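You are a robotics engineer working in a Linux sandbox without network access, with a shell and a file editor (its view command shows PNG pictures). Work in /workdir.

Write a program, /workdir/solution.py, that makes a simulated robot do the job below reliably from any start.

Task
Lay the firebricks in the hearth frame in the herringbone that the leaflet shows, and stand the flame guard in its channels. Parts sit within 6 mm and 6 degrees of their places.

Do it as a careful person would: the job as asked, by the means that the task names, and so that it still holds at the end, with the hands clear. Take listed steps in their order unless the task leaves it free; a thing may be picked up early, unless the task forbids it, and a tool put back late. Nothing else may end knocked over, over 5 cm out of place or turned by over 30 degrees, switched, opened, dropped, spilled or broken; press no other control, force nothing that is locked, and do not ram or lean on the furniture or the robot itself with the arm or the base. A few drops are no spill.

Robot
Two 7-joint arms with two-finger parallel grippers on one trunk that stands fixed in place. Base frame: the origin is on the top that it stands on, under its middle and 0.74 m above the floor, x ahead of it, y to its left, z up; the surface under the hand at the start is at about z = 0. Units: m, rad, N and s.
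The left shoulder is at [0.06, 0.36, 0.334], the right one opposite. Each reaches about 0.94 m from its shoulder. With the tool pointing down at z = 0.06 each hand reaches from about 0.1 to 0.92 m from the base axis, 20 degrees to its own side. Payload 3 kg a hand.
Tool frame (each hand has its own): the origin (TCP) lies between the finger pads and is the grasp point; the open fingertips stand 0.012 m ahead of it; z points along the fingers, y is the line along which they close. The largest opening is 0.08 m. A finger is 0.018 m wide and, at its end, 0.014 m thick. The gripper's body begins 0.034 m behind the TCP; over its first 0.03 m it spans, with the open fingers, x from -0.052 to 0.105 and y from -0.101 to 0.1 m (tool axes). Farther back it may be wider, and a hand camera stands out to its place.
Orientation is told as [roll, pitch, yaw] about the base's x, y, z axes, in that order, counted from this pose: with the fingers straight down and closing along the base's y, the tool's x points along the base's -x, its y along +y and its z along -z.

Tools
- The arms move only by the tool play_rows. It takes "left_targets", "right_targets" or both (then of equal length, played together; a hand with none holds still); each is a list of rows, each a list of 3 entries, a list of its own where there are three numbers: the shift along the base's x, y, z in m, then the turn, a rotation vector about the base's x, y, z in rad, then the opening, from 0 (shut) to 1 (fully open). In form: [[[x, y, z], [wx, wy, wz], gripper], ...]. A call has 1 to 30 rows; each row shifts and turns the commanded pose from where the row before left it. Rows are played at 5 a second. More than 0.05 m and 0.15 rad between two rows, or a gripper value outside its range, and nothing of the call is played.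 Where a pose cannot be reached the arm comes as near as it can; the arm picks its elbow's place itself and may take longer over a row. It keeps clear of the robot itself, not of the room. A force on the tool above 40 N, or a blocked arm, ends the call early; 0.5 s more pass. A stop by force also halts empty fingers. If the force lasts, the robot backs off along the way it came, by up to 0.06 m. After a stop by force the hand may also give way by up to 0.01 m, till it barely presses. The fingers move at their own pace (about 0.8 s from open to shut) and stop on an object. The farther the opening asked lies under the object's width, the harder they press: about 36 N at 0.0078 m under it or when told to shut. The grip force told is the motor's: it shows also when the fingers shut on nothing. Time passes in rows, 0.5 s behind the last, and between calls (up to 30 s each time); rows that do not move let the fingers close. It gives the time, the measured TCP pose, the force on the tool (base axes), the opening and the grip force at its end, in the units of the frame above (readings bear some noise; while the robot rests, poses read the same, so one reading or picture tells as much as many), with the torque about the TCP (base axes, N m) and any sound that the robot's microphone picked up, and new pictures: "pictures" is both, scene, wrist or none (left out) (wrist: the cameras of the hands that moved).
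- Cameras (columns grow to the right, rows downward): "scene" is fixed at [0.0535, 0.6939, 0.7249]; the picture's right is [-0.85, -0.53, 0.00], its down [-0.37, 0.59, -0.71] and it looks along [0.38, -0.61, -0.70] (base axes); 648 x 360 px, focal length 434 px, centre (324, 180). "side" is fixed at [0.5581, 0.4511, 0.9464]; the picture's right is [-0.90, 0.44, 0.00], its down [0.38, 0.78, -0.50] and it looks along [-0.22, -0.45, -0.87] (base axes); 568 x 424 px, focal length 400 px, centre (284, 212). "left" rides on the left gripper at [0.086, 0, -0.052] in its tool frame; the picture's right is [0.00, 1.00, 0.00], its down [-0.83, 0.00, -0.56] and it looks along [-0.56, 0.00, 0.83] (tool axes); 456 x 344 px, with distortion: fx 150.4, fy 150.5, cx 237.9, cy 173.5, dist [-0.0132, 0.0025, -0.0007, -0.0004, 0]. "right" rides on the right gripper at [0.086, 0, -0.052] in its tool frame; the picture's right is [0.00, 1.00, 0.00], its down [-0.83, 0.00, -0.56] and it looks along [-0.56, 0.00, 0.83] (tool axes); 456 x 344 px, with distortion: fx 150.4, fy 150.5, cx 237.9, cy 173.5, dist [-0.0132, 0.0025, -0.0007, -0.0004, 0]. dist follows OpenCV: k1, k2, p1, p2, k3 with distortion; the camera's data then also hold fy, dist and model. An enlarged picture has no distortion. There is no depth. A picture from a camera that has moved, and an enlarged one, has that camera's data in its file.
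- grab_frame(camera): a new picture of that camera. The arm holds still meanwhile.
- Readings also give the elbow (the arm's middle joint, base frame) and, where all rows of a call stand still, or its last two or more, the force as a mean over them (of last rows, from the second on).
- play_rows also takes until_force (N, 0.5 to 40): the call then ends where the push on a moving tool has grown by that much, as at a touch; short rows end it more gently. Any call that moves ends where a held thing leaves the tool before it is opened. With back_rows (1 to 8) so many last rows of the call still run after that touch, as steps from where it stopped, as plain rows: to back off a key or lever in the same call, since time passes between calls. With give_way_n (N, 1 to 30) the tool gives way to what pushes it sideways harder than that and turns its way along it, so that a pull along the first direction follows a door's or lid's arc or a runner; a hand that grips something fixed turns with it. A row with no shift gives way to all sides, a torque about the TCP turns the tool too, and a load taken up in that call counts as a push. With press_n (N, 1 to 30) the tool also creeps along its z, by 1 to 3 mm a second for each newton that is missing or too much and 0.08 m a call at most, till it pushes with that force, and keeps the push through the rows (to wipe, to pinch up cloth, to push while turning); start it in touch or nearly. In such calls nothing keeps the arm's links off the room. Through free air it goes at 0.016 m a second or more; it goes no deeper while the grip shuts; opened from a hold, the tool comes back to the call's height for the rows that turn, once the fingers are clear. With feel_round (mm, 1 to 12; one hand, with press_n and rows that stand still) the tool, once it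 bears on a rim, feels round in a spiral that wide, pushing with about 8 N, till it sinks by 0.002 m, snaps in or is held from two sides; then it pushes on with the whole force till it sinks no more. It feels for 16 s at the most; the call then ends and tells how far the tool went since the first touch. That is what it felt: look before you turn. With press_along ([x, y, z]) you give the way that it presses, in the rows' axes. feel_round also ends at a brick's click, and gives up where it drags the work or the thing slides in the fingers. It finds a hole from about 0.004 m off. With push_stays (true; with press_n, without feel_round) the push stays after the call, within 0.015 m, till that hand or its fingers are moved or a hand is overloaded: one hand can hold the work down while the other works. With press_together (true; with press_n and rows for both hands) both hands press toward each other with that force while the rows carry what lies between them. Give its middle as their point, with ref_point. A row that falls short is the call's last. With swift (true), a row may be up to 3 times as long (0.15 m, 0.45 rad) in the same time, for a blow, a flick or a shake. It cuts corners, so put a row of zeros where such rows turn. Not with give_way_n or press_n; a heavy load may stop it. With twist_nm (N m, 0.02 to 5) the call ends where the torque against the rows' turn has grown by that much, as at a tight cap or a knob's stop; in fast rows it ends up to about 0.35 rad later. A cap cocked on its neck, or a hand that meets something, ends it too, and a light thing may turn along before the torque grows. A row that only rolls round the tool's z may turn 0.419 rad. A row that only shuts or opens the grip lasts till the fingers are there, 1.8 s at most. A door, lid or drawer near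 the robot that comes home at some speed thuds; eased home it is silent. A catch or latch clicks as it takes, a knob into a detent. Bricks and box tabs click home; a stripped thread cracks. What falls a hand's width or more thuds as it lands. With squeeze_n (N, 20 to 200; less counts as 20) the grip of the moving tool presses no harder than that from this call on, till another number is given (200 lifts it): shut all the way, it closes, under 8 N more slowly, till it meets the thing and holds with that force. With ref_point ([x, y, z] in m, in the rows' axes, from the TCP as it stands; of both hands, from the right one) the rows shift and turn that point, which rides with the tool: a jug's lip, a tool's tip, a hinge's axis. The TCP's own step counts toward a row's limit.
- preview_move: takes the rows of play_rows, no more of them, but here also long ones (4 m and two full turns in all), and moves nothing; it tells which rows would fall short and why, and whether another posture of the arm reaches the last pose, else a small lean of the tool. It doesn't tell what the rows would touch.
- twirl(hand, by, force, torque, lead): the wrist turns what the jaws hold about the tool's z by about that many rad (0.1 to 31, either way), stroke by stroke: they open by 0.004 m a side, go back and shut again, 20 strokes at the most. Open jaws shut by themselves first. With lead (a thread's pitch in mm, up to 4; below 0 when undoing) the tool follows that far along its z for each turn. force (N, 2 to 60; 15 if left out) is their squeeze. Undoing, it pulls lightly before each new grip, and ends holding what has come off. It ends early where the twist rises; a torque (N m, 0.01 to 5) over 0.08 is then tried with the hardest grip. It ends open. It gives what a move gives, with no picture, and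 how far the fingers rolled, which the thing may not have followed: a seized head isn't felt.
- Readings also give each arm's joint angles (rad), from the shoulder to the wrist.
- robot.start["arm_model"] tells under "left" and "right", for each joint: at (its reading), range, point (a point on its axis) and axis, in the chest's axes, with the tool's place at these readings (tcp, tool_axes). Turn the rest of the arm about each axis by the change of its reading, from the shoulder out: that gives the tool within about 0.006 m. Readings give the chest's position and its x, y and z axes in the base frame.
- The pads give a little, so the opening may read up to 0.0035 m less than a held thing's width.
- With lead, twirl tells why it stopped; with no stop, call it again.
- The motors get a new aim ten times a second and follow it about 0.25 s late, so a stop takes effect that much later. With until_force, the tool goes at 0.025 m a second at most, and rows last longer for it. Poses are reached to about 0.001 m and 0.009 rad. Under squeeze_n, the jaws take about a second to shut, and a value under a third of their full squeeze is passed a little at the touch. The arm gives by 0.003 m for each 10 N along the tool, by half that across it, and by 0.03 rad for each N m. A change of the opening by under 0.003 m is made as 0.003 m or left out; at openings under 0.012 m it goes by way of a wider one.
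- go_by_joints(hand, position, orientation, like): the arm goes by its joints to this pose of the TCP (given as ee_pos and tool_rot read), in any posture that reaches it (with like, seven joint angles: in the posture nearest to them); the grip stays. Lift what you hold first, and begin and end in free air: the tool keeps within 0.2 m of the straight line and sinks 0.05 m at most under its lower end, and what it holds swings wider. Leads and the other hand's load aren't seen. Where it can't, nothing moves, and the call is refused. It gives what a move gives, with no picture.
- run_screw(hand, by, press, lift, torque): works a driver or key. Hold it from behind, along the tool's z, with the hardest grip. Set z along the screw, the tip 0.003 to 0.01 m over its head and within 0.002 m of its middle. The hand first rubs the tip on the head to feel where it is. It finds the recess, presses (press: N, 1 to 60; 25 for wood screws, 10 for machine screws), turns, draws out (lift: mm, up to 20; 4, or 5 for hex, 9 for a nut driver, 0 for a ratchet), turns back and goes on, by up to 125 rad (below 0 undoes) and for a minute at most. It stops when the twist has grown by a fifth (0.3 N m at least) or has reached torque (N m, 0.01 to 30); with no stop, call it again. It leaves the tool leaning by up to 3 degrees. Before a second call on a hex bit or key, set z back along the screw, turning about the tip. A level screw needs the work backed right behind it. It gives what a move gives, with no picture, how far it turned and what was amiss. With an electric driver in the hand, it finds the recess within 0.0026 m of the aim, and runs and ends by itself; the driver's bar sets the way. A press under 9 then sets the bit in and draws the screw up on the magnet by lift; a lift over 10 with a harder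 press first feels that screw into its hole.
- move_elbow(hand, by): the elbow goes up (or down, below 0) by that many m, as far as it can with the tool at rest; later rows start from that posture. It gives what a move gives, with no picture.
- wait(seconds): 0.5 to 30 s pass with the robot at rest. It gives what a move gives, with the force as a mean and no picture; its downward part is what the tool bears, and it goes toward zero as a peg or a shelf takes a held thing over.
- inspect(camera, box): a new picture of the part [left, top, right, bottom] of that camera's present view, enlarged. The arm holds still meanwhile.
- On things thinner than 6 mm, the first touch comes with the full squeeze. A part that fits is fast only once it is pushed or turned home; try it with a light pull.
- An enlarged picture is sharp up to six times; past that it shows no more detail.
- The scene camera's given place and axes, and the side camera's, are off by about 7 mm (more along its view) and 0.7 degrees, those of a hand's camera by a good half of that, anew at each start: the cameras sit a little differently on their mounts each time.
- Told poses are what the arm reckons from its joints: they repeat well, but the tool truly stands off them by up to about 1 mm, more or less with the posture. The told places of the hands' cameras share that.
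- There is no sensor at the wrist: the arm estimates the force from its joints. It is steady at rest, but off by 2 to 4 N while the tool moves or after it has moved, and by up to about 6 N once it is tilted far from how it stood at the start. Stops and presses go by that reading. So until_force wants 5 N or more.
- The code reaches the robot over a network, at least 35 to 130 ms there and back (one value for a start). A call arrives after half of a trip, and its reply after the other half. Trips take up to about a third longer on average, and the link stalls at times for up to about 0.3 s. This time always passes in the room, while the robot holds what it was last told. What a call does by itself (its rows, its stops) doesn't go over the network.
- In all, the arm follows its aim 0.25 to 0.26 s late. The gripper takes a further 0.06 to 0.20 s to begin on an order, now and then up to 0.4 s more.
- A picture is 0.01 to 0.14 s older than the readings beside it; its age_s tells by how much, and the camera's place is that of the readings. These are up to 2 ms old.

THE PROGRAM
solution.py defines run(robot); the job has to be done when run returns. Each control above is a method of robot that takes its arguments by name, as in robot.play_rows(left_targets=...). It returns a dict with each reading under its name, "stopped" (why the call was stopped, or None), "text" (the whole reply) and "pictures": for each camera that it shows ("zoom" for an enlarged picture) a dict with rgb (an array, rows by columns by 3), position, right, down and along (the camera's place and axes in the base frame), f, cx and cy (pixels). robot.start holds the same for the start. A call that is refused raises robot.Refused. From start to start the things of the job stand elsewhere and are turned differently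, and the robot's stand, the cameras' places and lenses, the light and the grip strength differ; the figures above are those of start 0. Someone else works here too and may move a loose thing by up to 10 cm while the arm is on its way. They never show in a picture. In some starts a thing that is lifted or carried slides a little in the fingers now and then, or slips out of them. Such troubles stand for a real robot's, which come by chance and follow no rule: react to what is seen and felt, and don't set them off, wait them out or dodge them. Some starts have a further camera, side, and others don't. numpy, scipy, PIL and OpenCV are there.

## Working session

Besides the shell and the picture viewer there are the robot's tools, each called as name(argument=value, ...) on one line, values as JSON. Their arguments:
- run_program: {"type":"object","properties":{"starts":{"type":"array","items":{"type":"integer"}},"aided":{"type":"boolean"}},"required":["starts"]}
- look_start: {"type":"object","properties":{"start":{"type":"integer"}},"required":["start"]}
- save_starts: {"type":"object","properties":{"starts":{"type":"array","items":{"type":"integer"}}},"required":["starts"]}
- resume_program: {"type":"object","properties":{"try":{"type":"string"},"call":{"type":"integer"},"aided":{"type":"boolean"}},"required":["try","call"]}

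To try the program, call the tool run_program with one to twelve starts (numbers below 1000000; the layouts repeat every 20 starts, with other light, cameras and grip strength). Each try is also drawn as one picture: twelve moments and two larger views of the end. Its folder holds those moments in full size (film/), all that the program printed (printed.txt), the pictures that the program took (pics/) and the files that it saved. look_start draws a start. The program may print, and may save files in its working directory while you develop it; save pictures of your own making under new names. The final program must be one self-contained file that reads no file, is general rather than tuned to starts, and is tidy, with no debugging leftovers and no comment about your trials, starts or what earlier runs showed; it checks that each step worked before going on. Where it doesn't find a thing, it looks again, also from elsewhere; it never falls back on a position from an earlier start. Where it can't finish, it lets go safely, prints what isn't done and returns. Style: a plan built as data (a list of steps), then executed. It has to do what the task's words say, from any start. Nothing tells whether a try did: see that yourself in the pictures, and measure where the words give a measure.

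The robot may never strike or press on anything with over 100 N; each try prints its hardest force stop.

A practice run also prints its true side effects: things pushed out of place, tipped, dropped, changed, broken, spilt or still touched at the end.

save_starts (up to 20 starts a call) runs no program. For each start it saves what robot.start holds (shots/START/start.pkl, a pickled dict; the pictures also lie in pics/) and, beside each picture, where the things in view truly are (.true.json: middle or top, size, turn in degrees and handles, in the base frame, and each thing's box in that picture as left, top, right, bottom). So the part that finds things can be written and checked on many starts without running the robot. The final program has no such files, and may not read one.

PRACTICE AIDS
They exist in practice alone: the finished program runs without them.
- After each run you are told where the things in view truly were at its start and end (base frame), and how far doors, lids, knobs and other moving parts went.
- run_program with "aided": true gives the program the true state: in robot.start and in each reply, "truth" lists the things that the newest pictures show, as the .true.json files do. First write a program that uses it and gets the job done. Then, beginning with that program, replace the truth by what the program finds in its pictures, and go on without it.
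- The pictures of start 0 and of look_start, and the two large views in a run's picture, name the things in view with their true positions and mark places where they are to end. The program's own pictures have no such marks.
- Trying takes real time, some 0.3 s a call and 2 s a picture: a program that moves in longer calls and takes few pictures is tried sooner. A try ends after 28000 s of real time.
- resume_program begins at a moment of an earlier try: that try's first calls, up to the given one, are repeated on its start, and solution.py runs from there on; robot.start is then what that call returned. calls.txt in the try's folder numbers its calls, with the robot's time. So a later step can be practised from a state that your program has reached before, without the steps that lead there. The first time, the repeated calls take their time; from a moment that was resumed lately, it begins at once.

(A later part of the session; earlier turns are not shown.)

View /workdir/tmp/m.png

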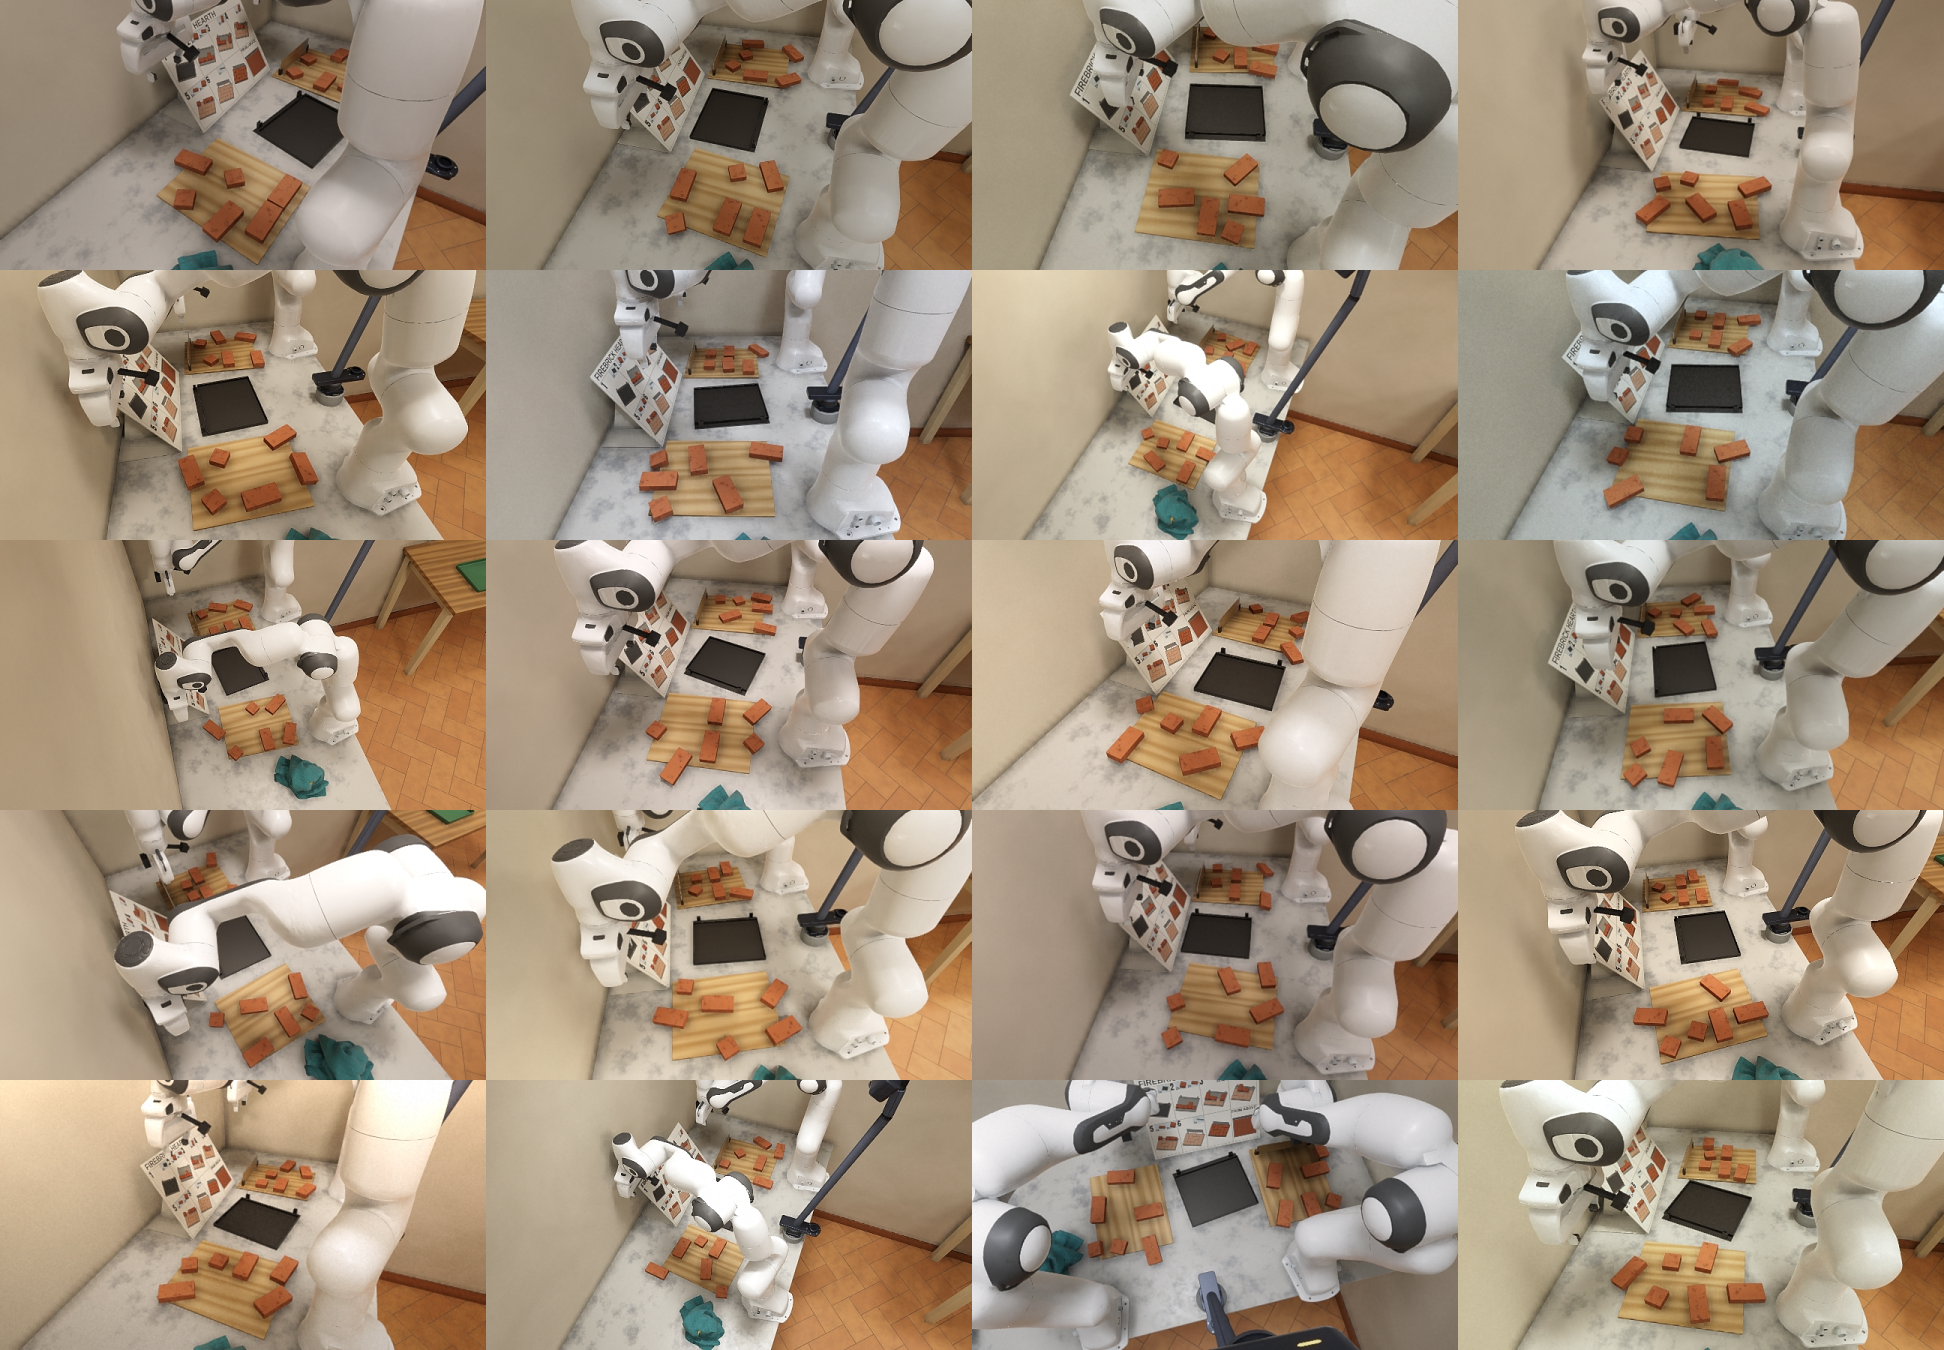

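```bash
cd /workdir; python3 -c "
import json,glob,pickle,numpy as np
allb=[]
for s in range(20):
    th={}
    for f in sorted(glob.glob(f'shots/{s}/pics/*.true.json')):
        for t in json.load(open(f))['things']:
            th[(t['name'],tuple(t['centre']))]=t
    d=pickle.load(open(f'shots/{s}/start.pkl','rb'))
    o=[]
    for k in sorted(th):
        t=th[k]
        if t['name'].endswith('firebrick'): allb.append(t['centre']+[t['tilt']]); continue
        o.append(f\"{t['name'][:7]} {t['centre'][:2]} {t['yaw']}\")
    print(s,len(d['pictures']),sum(k[0].endswith('firebrick') for k in th),' | '.join(o))
    print('      ',d['left_ee_pos'],d['right_ee_pos'],d['pictures']['scene']['position'],d['pictures'].get('side',{}).get('position'),d['chest position'])
a=np.array(allb)
for m in (a[:,1]>0,a[:,1]<0): print(a[m].min(0),a[m].max(0),(a[m][:,3]>0).mean())
print(sorted(a[a[:,3]>0][:,3]))
"
```

```text
0 4 12 firebri [0.646, -0.067] -91.0 | flame g [0.49, -0.368] -93.0 | hearth  [0.294, -0.054] -101.0 | parts b [0.351, 0.277] -93.0
       [0.5916, 0.2121, 0.2717] [0.5963, -0.2894, 0.277] [0.0535 0.6939 0.7249] [0.5581 0.4511 0.9464] [-0.0, 0.0001, 0.334]
1 4 12 firebri [0.647, -0.048] -90.0 | flame g [0.51, -0.365] -90.0 | hearth  [0.388, -0.033] 87.0 | parts b [0.375, -0.365] -90.0
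       [0.5523, 0.2697, 0.3102] [0.5119, -0.2912, 0.3011] [0.2318 0.7122 0.8004] [-0.1059  0.085   1.0867] [-0.0001, -0.0001, 0.334]
2 4 12 firebri [0.652, -0.097] -90.0 | flame g [0.484, -0.391] -83.0 | hearth  [0.34, -0.091] 6.0 | parts b [0.35, -0.407] -83.0
       [0.548, 0.0842, 0.2929] [0.4993, -0.2999, 0.2969] [0.2971 0.5594 0.8455] [-0.0287  0.0341  1.057 ] [-0.0001, -0.0001, 0.3341]
3 4 12 firebri [0.646, -0.041] -91.0 | flame g [0.51, -0.365] -90.0 | hearth  [0.355, -0.08] 176.0 | parts b [0.375, -0.365] -90.0
       [0.6376, 0.2022, 0.3308] [0.4974, -0.2396, 0.296] [0.246  1.0815 0.8195] [0.0376 0.083  1.1003] [0.0001, 0.0001, 0.3341]
4 4 12 firebri [0.645, -0.066] -91.0 | flame g [0.493, -0.384] -93.0 | hearth  [0.378, -0.042] -87.0 | parts b [0.359, -0.376] -93.0
       [0.6572, 0.194, 0.2702] [0.4963, -0.2731, 0.2619] [0.4633 0.6929 0.6903] [-0.0322  0.0717  1.0507] [0.0, 0.0002, 0.3341]
5 4 12 firebri [0.641, -0.05] -90.0 | flame g [0.51, -0.365] -90.0 | hearth  [0.339, -0.052] 7.0 | parts b [0.375, -0.365] -90.0
       [0.5398, 0.1207, 0.3129] [0.5246, -0.3569, 0.3003] [0.3208 0.7901 0.6722] [-0.0021  0.0823  1.102 ] [0.0001, -0.0001, 0.3341]
6 4 12 firebri [0.641, -0.1] -90.0 | flame g [0.494, -0.458] -96.0 | hearth  [0.338, -0.093] 170.0 | parts b [0.36, -0.444] -96.0
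       [0.5784, 0.1466, 0.3103] [0.5898, -0.3627, 0.2541] [-0.1007  0.9815  1.484 ] [0.0893 0.0874 1.129 ] [-0.0001, 0.0001, 0.334]
7 4 12 flame g [0.507, -0.375] -89.0 | hearth  [0.342, -0.042] 8.0 | parts b [0.372, -0.376] -89.0 | parts b [0.375, 0.265] -90.0
       [0.5072, 0.2293, 0.2734] [0.531, -0.3098, 0.2576] [0.221 0.716 0.797] [ 0.0342 -0.0256  1.1242] [-0.0001, 0.0001, 0.334]
8 4 12 firebri [0.641, -0.05] -90.0 | flame g [0.493, -0.354] -87.0 | hearth  [0.35, -0.06] 98.0 | parts b [0.359, -0.361] -87.0
       [0.6522, 0.2407, 0.3234] [0.5847, -0.3784, 0.3292] [0.5862 0.9317 1.5441] [0.0452 0.0765 1.0815] [-0.0001, -0.0001, 0.334]
9 4 12 firebri [0.641, 0.05] -90.0 | flame g [0.51, -0.265] -90.0 | hearth  [0.349, 0.064] -17.0 | parts b [0.375, 0.365] -90.0
       [0.5603, 0.3667, 0.3318] [0.6253, -0.026, 0.3214] [0.2359 0.8013 0.8141] [-0.0712  0.0422  1.0827] [0.0, 0.0, 0.3338]
10 4 12 firebri [0.641, -0.05] -90.0 | flame g [0.51, -0.365] -90.0 | hearth  [0.327, -0.034] -176.0 | parts b [0.375, 0.265] -90.0
       [0.5364, 0.1843, 0.257] [0.6372, -0.2074, 0.2569] [0.0741 0.7326 0.7072] [0.4622 1.2847 1.2529] [0.0001, 0.0001, 0.3342]
11 4 12 firebri [0.641, -0.05] -90.0 | flame g [0.51, -0.365] -90.0 | hearth  [0.343, -0.041] -85.0 | parts b [0.375, -0.365] -90.0
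       [0.5008, 0.1983, 0.332] [0.5258, -0.2472, 0.2799] [0.3214 0.7043 0.7959] [ 0.0557 -0.0337  1.1425] [-0.0002, 0.0001, 0.3339]
12 4 12 firebri [0.641, -0.1] -90.0 | flame g [0.509, -0.415] -90.0 | hearth  [0.351, -0.074] -90.0 | parts b [0.374, -0.416] -90.0
       [0.6332, 0.1628, 0.2834] [0.5061, -0.2948, 0.2844] [0.5702 0.4311 0.9451] [-0.0439  0.0098  1.0858] [0.0001, -0.0001, 0.3342]
13 4 12 firebri [0.641, -0.05] -90.0 | flame g [0.501, -0.364] -86.0 | hearth  [0.328, -0.034] 178.0 | parts b [0.375, 0.265] -90.0
       [0.6003, 0.248, 0.2751] [0.6112, -0.249, 0.2569] [0.4117 0.673  0.7729] [0.0927 0.0345 1.1053] [0.0001, -0.0001, 0.334]
14 4 12 firebri [0.641, -0.05] -90.0 | flame g [0.51, -0.365] -90.0 | hearth  [0.396, -0.047] 178.0 | parts b [0.375, -0.365] -90.0
       [0.5905, 0.2032, 0.3408] [0.51, -0.2606, 0.2822] [0.3226 0.7118 0.8046] [-0.0411  0.0856  1.1122] [0.0001, 0.0001, 0.334]
15 4 12 firebri [0.641, -0.05] -90.0 | flame g [0.499, -0.385] -94.0 | hearth  [0.291, -0.054] -92.0 | parts b [0.364, -0.376] -94.0
       [0.6195, 0.2241, 0.3179] [0.5386, -0.2666, 0.3025] [0.4545 0.6944 0.7565] [-0.0665  0.0016  1.0673] [-0.0, 0.0001, 0.3341]
16 4 12 firebri [0.64, -0.064] -90.0 | flame g [0.501, -0.365] -90.0 | hearth  [0.359, -0.038] 170.0 | parts b [0.366, -0.366] -90.0
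       [0.5663, 0.1206, 0.3336] [0.5468, -0.3545, 0.3316] [0.1255 0.7741 0.6509] [-1.000e-04  3.350e-02  1.114e+00] [0.0001, -0.0001, 0.3338]
17 4 12 firebri [0.641, -0.05] -90.0 | flame g [0.502, -0.352] -89.0 | hearth  [0.382, -0.049] 86.0 | parts b [0.367, -0.353] -89.0
       [0.6758, 0.1759, 0.3069] [0.5619, -0.3229, 0.2953] [-0.0159  0.9146  1.571 ] [-0.0294  0.0074  1.0909] [-0.0001, -0.0, 0.3341]
18 4 12 firebri [0.651, -0.12] -90.0 | flame g [0.485, -0.401] -91.0 | hearth  [0.385, -0.105] -83.0 | parts b [0.35, -0.398] -91.0
       [0.531, 0.129, 0.2904] [0.4409, -0.3309, 0.2454] [-0.0703  0.009   1.1029] [-0.2771  0.8471  1.5338] [0.0001, 0.0, 0.3341]
19 4 12 firebri [0.641, -0.052] -87.0 | flame g [0.477, -0.296] -90.0 | hearth  [0.353, 0.001] -17.0 | parts b [0.375, 0.315] -90.0
       [0.5722, 0.3762, 0.2822] [0.6554, -0.2046, 0.3073] [0.2784 0.759  0.703 ] [-0.433   0.6502  1.537 ] [-0.0, 0.0, 0.3341]
[0.205 0.123 0.011 0.   ] [ 0.546  0.506  0.019 18.   ] 0.16666666666666666
[ 0.203 -0.552  0.017  0.   ] [ 0.461 -0.16   0.019 17.   ] 0.125
[np.float64(6.0), np.float64(7.0), np.float64(8.0), np.float64(8.0), np.float64(8.0), np.float64(8.0), np.float64(8.0), np.float64(8.0), np.float64(8.0), np.float64(8.0), np.float64(8.0), np.float64(8.0), np.float64(8.0), np.float64(8.0), np.float64(8.0), np.float64(8.0), np.float64(8.0), np.float64(9.0), np.float64(9.0), np.float64(9.0), np.float64(9.0), np.float64(9.0), np.float64(9.0), np.float64(11.0), np.float64(13.0), np.float64(13.0), np.float64(13.0), np.float64(13.0), np.float64(14.0), np.float64(14.0), np.float64(15.0), np.float64(16.0), np.float64(16.0), np.float64(17.0), np.float64(18.0)]
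```

View /workdir/shots/18/pics/000_scene.png

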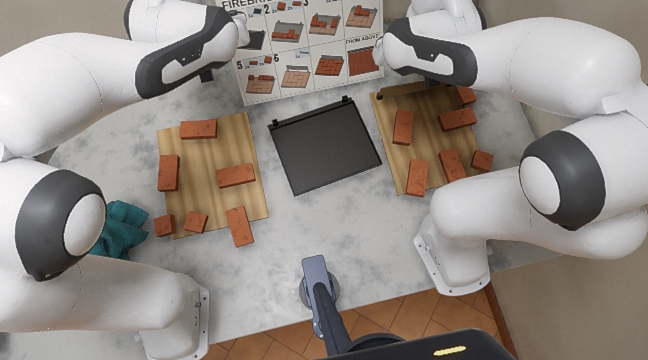

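```bash
cd /workdir; cat > lib0.py <<'EOF'
import numpy as np, pickle
from scipy.spatial.transform import Rotation as Rot
class B:
    def __init__(s,robot):
        s.r=robot; s.st=dict(robot.start); s.n=0
    def pose(s,h):
        return np.array(s.st[h+'_ee_pos']),Rot.from_euler('xyz',s.st[h+'_tool_rot'])
    def rows(s,h,p,rpy,g):
        p0,R0=s.pose(h); dp=np.array(p)-p0; w=(Rot.from_euler('xyz',rpy)*R0.inv()).as_rotvec()
        n=int(max(np.linalg.norm(dp)/0.04,np.linalg.norm(w)/0.14))+1
        return [[list(dp/n),list(w/n),g]]*n
    def go(s,h,p,rpy=(0,0,0),g=1.0,**k):
        r=s.r.play_rows(**{h+'_targets':s.rows(h,p,rpy,g)},**k); s.st.update(r)
        print(h,p,rpy,'->',r[h+'_ee_pos'],r[h+'_tool_rot'],r['stopped'],r['clock'],r[h+'_joint angles'])
        return r
EOF
cat lib0.py > solution.py; cat >> solution.py <<'EOF'
def run(robot):
    b=B(robot)
    print([m for m in dir(robot) if not m.startswith('_')])
    b.go('right',(0.4,-0.42,0.30))
    b.go('left',(0.45,0.2,0.33))
    r=b.go('left',(0.42,-0.06,0.30),pictures='both')
    print(r['text'])
    r=b.go('left',(0.46,-0.06,0.25),(0,-0.45,0),pictures='wrist')
    for box in ([100,60,380,270],[130,90,250,180],[230,90,350,180],[130,160,250,250],[230,160,350,250]):
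        z=robot.inspect(camera='left',box=box)
        print(z['text'],{k:(v.shape if k=='rgb' else v) for k,v in z['pictures']['zoom'].items()})
    r=b.go('left',(0.36,-0.054,0.22),(0,0.45,0),pictures='wrist')
    z=robot.inspect(camera='left',box=[120,60,360,260])
    r=b.go('left',(0.36,-0.054,0.14),(0,0,0),pictures='wrist')
    r=b.go('left',(0.40,0.25,0.25),(0,0.45,0),pictures='wrist')
    r=b.go('right',(0.42,-0.38,0.25),(0,0.45,0),pictures='both')
    r=b.go('right',(0.42,-0.38,0.15),(0,0,0),pictures='wrist')
EOF
```

```text
(no output)
```

run_program(starts=[0], aided=true)

```text
start 0: the program ran to its end; ended at 17 s after 15 calls; force stops 0; side effects: none; picture: runs/003_start0/film.png
truly, at the start (base frame, m): hearth frame middle [0.294, -0.054, 0.015], turned -101.0 degrees; long firebrick middle [0.346, -0.499, 0.018], turned 86.0 degrees; square firebrick middle [0.442, -0.398, 0.019], turned 72.0 degrees; long firebrick middle [0.329, -0.293, 0.019], turned -93.0 degrees; square firebrick middle [0.447, -0.285, 0.019], turned -30.0 degrees; long firebrick middle [0.226, -0.442, 0.019], turned 28.0 degrees; long firebrick middle [0.224, -0.29, 0.019], turned -18.0 degrees; long firebrick middle [0.32, 0.371, 0.019], turned 82.0 degrees; long firebrick middle [0.497, 0.264, 0.019], turned -173.0 degrees; long firebrick middle [0.232, 0.217, 0.019], turned -93.0 degrees; square firebrick middle [0.368, 0.25, 0.019], turned -135.0 degrees; square firebrick middle [0.437, 0.373, 0.019], turned -152.0 degrees; long firebrick middle [0.236, 0.32, 0.019], turned -91.0 degrees; flame guard middle [0.49, -0.368, 0.038], turned -93.0 degrees; firebrick hearth leaflet middle [0.646, -0.067, 0.133], turned -91.0 degrees; parts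 board middle [0.351, 0.277, 0.004], turned -93.0 degrees
truly, at the end (base frame, m): hearth frame middle [0.294, -0.054, 0.015], turned -101.0 degrees; long firebrick middle [0.346, -0.499, 0.018], turned 86.0 degrees; square firebrick middle [0.442, -0.398, 0.019], turned 72.0 degrees; long firebrick middle [0.329, -0.293, 0.019], turned -93.0 degrees; square firebrick middle [0.447, -0.285, 0.019], turned -30.0 degrees; long firebrick middle [0.226, -0.442, 0.019], turned 28.0 degrees; long firebrick middle [0.224, -0.29, 0.019], turned -18.0 degrees; long firebrick middle [0.32, 0.371, 0.019], turned 82.0 degrees; long firebrick middle [0.497, 0.264, 0.019], turned -173.0 degrees; long firebrick middle [0.232, 0.217, 0.019], turned -93.0 degrees; square firebrick middle [0.368, 0.25, 0.019], turned -135.0 degrees; square firebrick middle [0.437, 0.373, 0.019], turned -152.0 degrees; long firebrick middle [0.236, 0.32, 0.019], turned -91.0 degrees; flame guard middle [0.49, -0.368, 0.038], turned -93.0 degrees; parts board middle [0.356, -0.361, 0.017], turned -93.0 degrees; parts board middle [0.351, 0.277, 0.004], turned -93.0 degrees
 axes: [[1.0, 0.0, 0.0], [0.0, 1.0, 0.0], [0.0, 0.0, 1.0]]
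left (0.46, -0.06, 0.25) (0, -0.45, 0) -> [0.4595, -0.0599, 0.2499] [0.002, -0.447, 0.002] None 8.0 [0.466, 0.11, 0.389, 2.244, -0.695, 0.606, 1.393]
1.61 times; it has an f, cx and cy of its own {'position': array([ 0.3592, -0.0596,  0.2599]), 'right': array([-0.0027,  1.    ,  0.0014]), 'down': array([5.028e-01, 2.000e-04, 8.644e-01]), 'along': array([ 0.8644,  0.003 , -0.5028]), 'f': 241.5, 'cx': 224.1, 'cy': 186.8, 'age_s': 0.047, 'rgb': (347, 456, 3)}
3.77 times; it has an f, cx and cy of its own {'position': array([ 0.3592, -0.0596,  0.2599]), 'right': array([-0.0028,  1.    ,  0.0014]), 'down': array([5.028e-01, 2.000e-04, 8.644e-01]), 'along': array([ 0.8644,  0.003 , -0.5028]), 'f': 567.4, 'cx': 410.1, 'cy': 319.3, 'age_s': 0.05, 'rgb': (347, 456, 3)}
3.76 times; it has an f, cx and cy of its own {'position': array([ 0.3592, -0.0596,  0.2599]), 'right': array([-0.0027,  1.    ,  0.0014]), 'down': array([5.028e-01, 2.000e-04, 8.644e-01]), 'along': array([ 0.8644,  0.003 , -0.5028]), 'f': 565.7, 'cx': 29.8, 'cy': 319.3, 'age_s': 0.054, 'rgb': (347, 456, 3)}
3.77 times; it has an f, cx and cy of its own {'position': array([ 0.3592, -0.0596,  0.2599]), 'right': array([-0.0027,  1.    ,  0.0014]), 'down': array([5.028e-01, 2.000e-04, 8.644e-01]), 'along': array([ 0.8644,  0.003 , -0.5028]), 'f': 566.5, 'cx': 409.9, 'cy': 53.2, 'age_s': 0.024, 'rgb': (347, 456, 3)}
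3.76 times; it has an f, cx and cy of its own {'position': array([ 0.3592, -0.0596,  0.2599]), 'right': array([-0.0028,  1.    ,  0.0014]), 'down': array([5.028e-01, 2.000e-04, 8.644e-01]), 'along': array([ 0.8644,  0.003 , -0.5028]), 'f': 565.3, 'cx': 29.8, 'cy': 53.3, 'age_s': 0.051, 'rgb': (347, 456, 3)}
left (0.36, -0.054, 0.22) (0, 0.45, 0) -> [0.36, -0.0552, 0.2196] [-0.003, 0.454, -0.007] None 10.3 [0.346, 0.23, 0.511, 2.091, 0.248, 1.164, 0.721]
left (0.36, -0.054, 0.14) (0, 0, 0) -> [0.3603, -0.0535, 0.1408] [0.0, -0.002, 0.005] None 11.8 [0.504, 0.23, 0.426, 2.36, -0.175, 0.578, 1.072]
left (0.4, 0.25, 0.25) (0, 0.45, 0) -> [0.3997, 0.2497, 0.2489] [-0.005, 0.444, -0.005] None 14.2 [0.11, -0.204, 0.145, 2.482, 0.141, 1.299, 0.173]
right (0.42, -0.38, 0.25) (0, 0.45, 0) -> [0.4207, -0.38, 0.2498] [0.001, 0.449, 0.0] None 15.5 [-0.002, -0.18, -0.044, 2.452, -0.024, 1.316, -0.03]
right (0.42, -0.38, 0.15) (0, 0, 0) -> [0.4192, -0.3805, 0.1503] [0.0, 0.003, -0.002] None 16.9 [-0.007, -0.19, -0.054, 2.848, -0.024, 0.485, -0.038]
```

```bash
cd /workdir; ls -R runs/003_start0; head -c 3000 runs/003_start0/printed.txt; cat runs/003_start0/calls.txt | cut -c1-200
```

```text
runs/003_start0:
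calls.txt
film
film.png
pics
printed.txt
solution.py

runs/003_start0/film:
00_0s.png
01_0s.png
02_6s.png
03_6s.png
04_6s.png
05_12s.png
06_12s.png
07_16s.png
08_16s.png
09_16s.png
10_17s.png
11_17s.png

runs/003_start0/pics:
000_left.json
000_left.png
000_right.json
000_right.png
000_scene.json
000_scene.png
000_side.json
000_side.png
003_left.json
003_left.png
003_scene.json
003_scene.png
004_left.json
004_left.png
005_zoom.json
005_zoom.png
006_zoom.json
006_zoom.png
007_zoom.json
007_zoom.png
008_zoom.json
008_zoom.png
009_zoom.json
009_zoom.png
010_left.json
010_left.png
011_zoom.json
011_zoom.png
012_left.json
012_left.png
014_left.json
014_left.png
015_right.json
015_right.png
015_scene.json
015_scene.png
016_right.json
016_right.png
['Refused', 'start']
right (0.4, -0.42, 0.3) (0, 0, 0) -> [0.3998, -0.4201, 0.2996] [0.002, -0.004, 0.0] None 1.8 [-0.061, -0.611, -0.113, 2.738, -0.073, 1.009, -0.115]
left (0.45, 0.2, 0.33) (0, 0, 0) -> [0.4495, 0.2006, 0.3299] [-0.002, -0.005, 0.002] None 3.1 [0.243, -0.386, 0.138, 2.48, 0.059, 1.04, 0.342]
left (0.42, -0.06, 0.3) (0, 0, 0) -> [0.4212, -0.06, 0.3002] [-0.002, 0.0, 0.0] None 5.9 [0.417, 0.056, 0.449, 2.093, -0.028, 0.998, 0.881]
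clock: 5.9
left_ee_pos: [0.4212, -0.06, 0.3002]
left_tool_rot: [-0.002, 0.0, 0.0]
left_wrist_force: [0.3, 0.9, -0.1]
left_torque: [0.11, -0.06, 0.17]
left_opening: 0.0801
left_gripper_force: 0.1
left_joint angles: [0.417, 0.056, 0.449, 2.093, -0.028, 0.998, 0.881]
left_elbow: [0.1289, 0.2901, 0.6451]
right_ee_pos: [0.3999, -0.42, 0.2996]
right_tool_rot: [0.0, 0.0, 0.0]
right_wrist_force: [0.3, -0.5, -0.9]
right_torque: [-0.03, 0.23, -0.1]
right_opening: 0.0801
right_gripper_force: 0.1
right_joint angles: [-0.061, -0.607, -0.112, 2.735, -0.075, 1.012, -0.113]
right_elbow: [-0.054, -0.362, 0.64]
left joints allow a turn about the tool's z of: [4.538, -1.047]
chest position: [-0.0, 0.0001, 0.334]
chest axes: [[1.0, 0.0, 0.0], [0.0, 1.0, 0.0], [0.0, 0.0, 1.0]]
left (0.46, -0.06, 0.25) (0, -0.45, 0) -> [0.4595, -0.0599, 0.2499] [0.002, -0.447, 0.002] None 8.0 [0.466, 0.11, 0.389, 2.244, -0.695, 0.606, 1.393]
1.61 times; it has an f, cx and cy of its own {'position': array([ 0.3592, -0.0596,  0.2599]), 'right': array([-0.0027,  1.    ,  0.0014]), 'down': array([5.028e-01, 2.000e-04, 8.644e-01]), 'along': array([ 0.8644,  0.003 , -0.5028]), 'f': 241.5, 'cx': 224.1, 'cy': 186.8, 'age_s': 0.047, 'rgb': (347, 456, 3)}
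3.77 times; it has an f, cx and cy of its own {'position': array([ 0.3592, -0.0596,  0.2599]), 'right': array([-0.0028,  1.    ,  0.0014]), 'down': array([5.028e-01, 2.000e-04, 8.644e-01]), 'along': array([ 0.8644,  0.003 , -0.5028]), 'f': 567.4, 'cx': 410.1, 'cy': 319.3, 'age_s': 0.05, 'rgb': (347, 456, 3)}
3.76 times; it has an f, cx and cy of its own {'position': array([ 0.3592, -0.0596,  0.2599]), 'right': array([-0.0027,  1.    ,  0.0014]), 'down': array([5.028e-01, 2.000e-04, 8.644e-01]), 'along': array([ 0.8644,  0.003 , -0.5028]), 'f': 565.7, 'cx': 29.8, 'cy': 319.3, 'age_s': 0.054, 'rgb': (347, 456, 3)}
3.77 times; it has an f, cx and cy of its own {'position': array([ 0.3592, -0.0596,  0.2599]), 'right': array([-0.0027,  1.    ,  0.0014]), 'down': array([5.028e-01, 2.000e-04, 8.644e-01]), 'along': array([ 0.8644,  0.003 , -0.5028]), 'f': 566.5, 'cx': 409.9, 'cy': 53.2, 'age_s': 0.024, 'rgb': (347, 456, 3)}
3.76 times; it has an f, cx and cy of its own {'position': array([ 0.3592, -0.0596,  0.2599]), 'right': array([-0.0028,  1.    ,  0.0014]), 'down': array([5.028e-01, 2.000e-04, 8.644e-01]), 'along': array([ 0.8644,  0.003 , -0.5028]), 'f': 565.3, 'cx': 29.8, 'cy': 53.3, 'age_s': 0.051, 'rgb': (347, 456, 3)}
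left (0.36, -0.054, 0.22) (0, 0.45, 0) -> [0.36, -0.0552, 0.2196] [-0.003, 0.454,1 1.8 s play_rows
2 3.1 s play_rows
3 5.9 s play_rows
4 8.0 s play_rows
5 8.1 s inspect
6 8.2 s inspect
7 8.2 s inspect
8 8.3 s inspect
9 8.3 s inspect
10 10.3 s play_rows
11 10.4 s inspect
12 11.8 s play_rows
13 14.2 s play_rows
14 15.5 s play_rows
15 16.9 s play_rows
```

View /workdir/runs/003_start0/film.png

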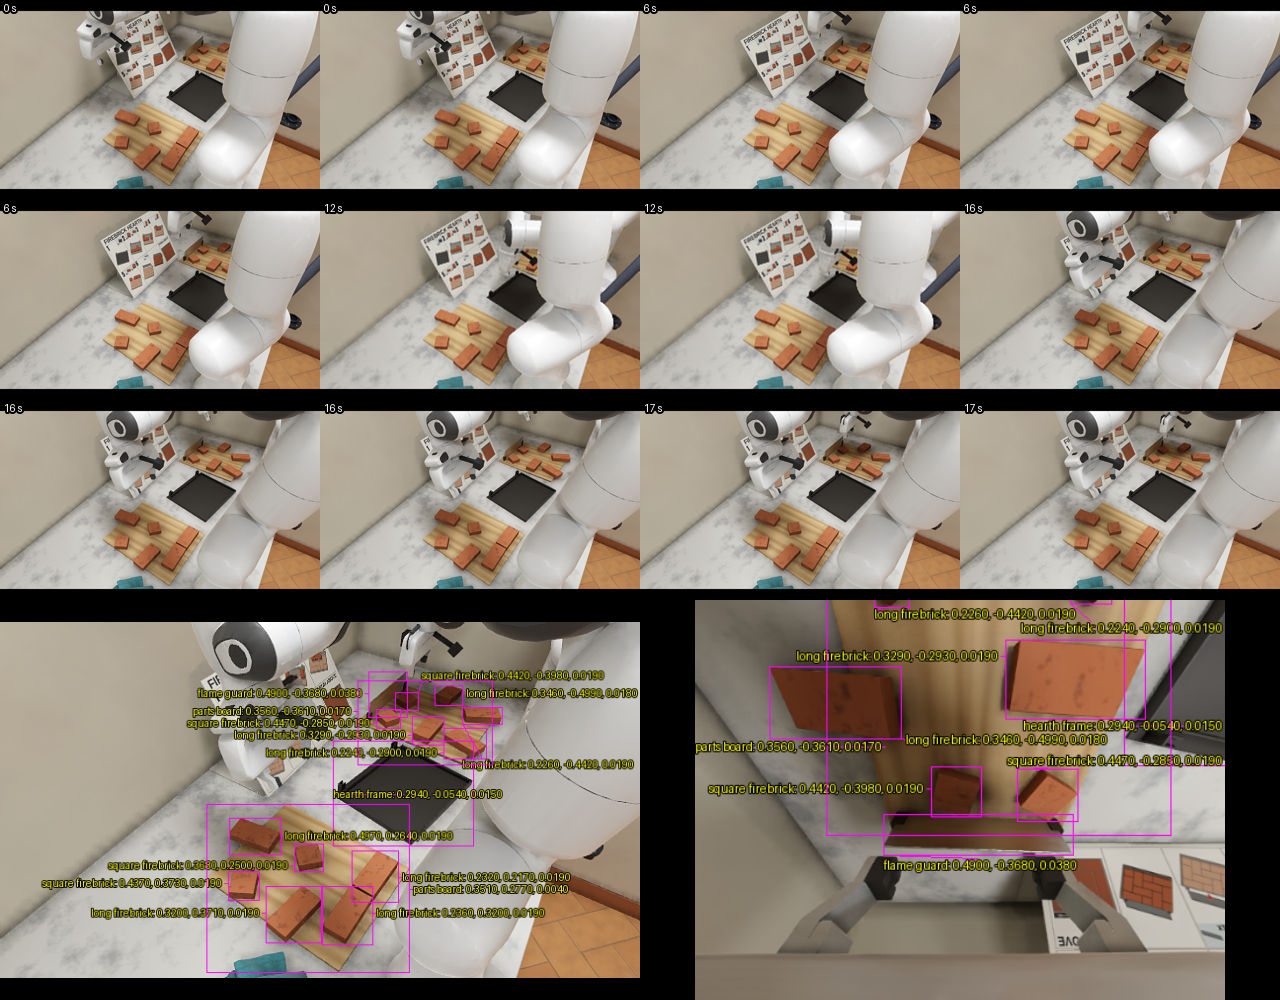

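```bash
cd /workdir; cat > mont.py <<'EOF'
import sys,cv2,numpy as np
# usage: mont.py out cols scale rot files...
out,cols,sc,rot=sys.argv[1],int(sys.argv[2]),float(sys.argv[3]),int(sys.argv[4])
ims=[]
for f in sys.argv[5:]:
    i=cv2.imread(f)
    if rot: i=i[::-1,::-1].copy()
    i=cv2.resize(i,None,fx=sc,fy=sc,interpolation=cv2.INTER_CUBIC if sc>1 else cv2.INTER_AREA)
    cv2.putText(i,'/'.join(f.split('/')[-3:]).replace('/pics',''),(3,12),0,0.4,(0,255,255),1)
    ims.append(i)
H=max(i.shape[0] for i in ims);W=max(i.shape[1] for i in ims)
rows=(len(ims)+cols-1)//cols
M=np.zeros((rows*H,cols*W,3),np.uint8)
for k,i in enumerate(ims):
    M[k//cols*H:k//cols*H+i.shape[0],k%cols*W:k%cols*W+i.shape[1]]=i
cv2.imwrite(out,M)
EOF
P=runs/003_start0/pics; python3 mont.py tmp/m.png 2 1.6 1 $P/004_left.png $P/005_zoom.png $P/009_zoom.png $P/008_zoom.png $P/007_zoom.png $P/006_zoom.png
python3 mont.py tmp/m2.png 2 1.6 1 $P/010_left.png $P/011_zoom.png $P/012_left.png $P/014_left.png $P/015_right.png $P/016_right.png
```

```text
(no output)
```

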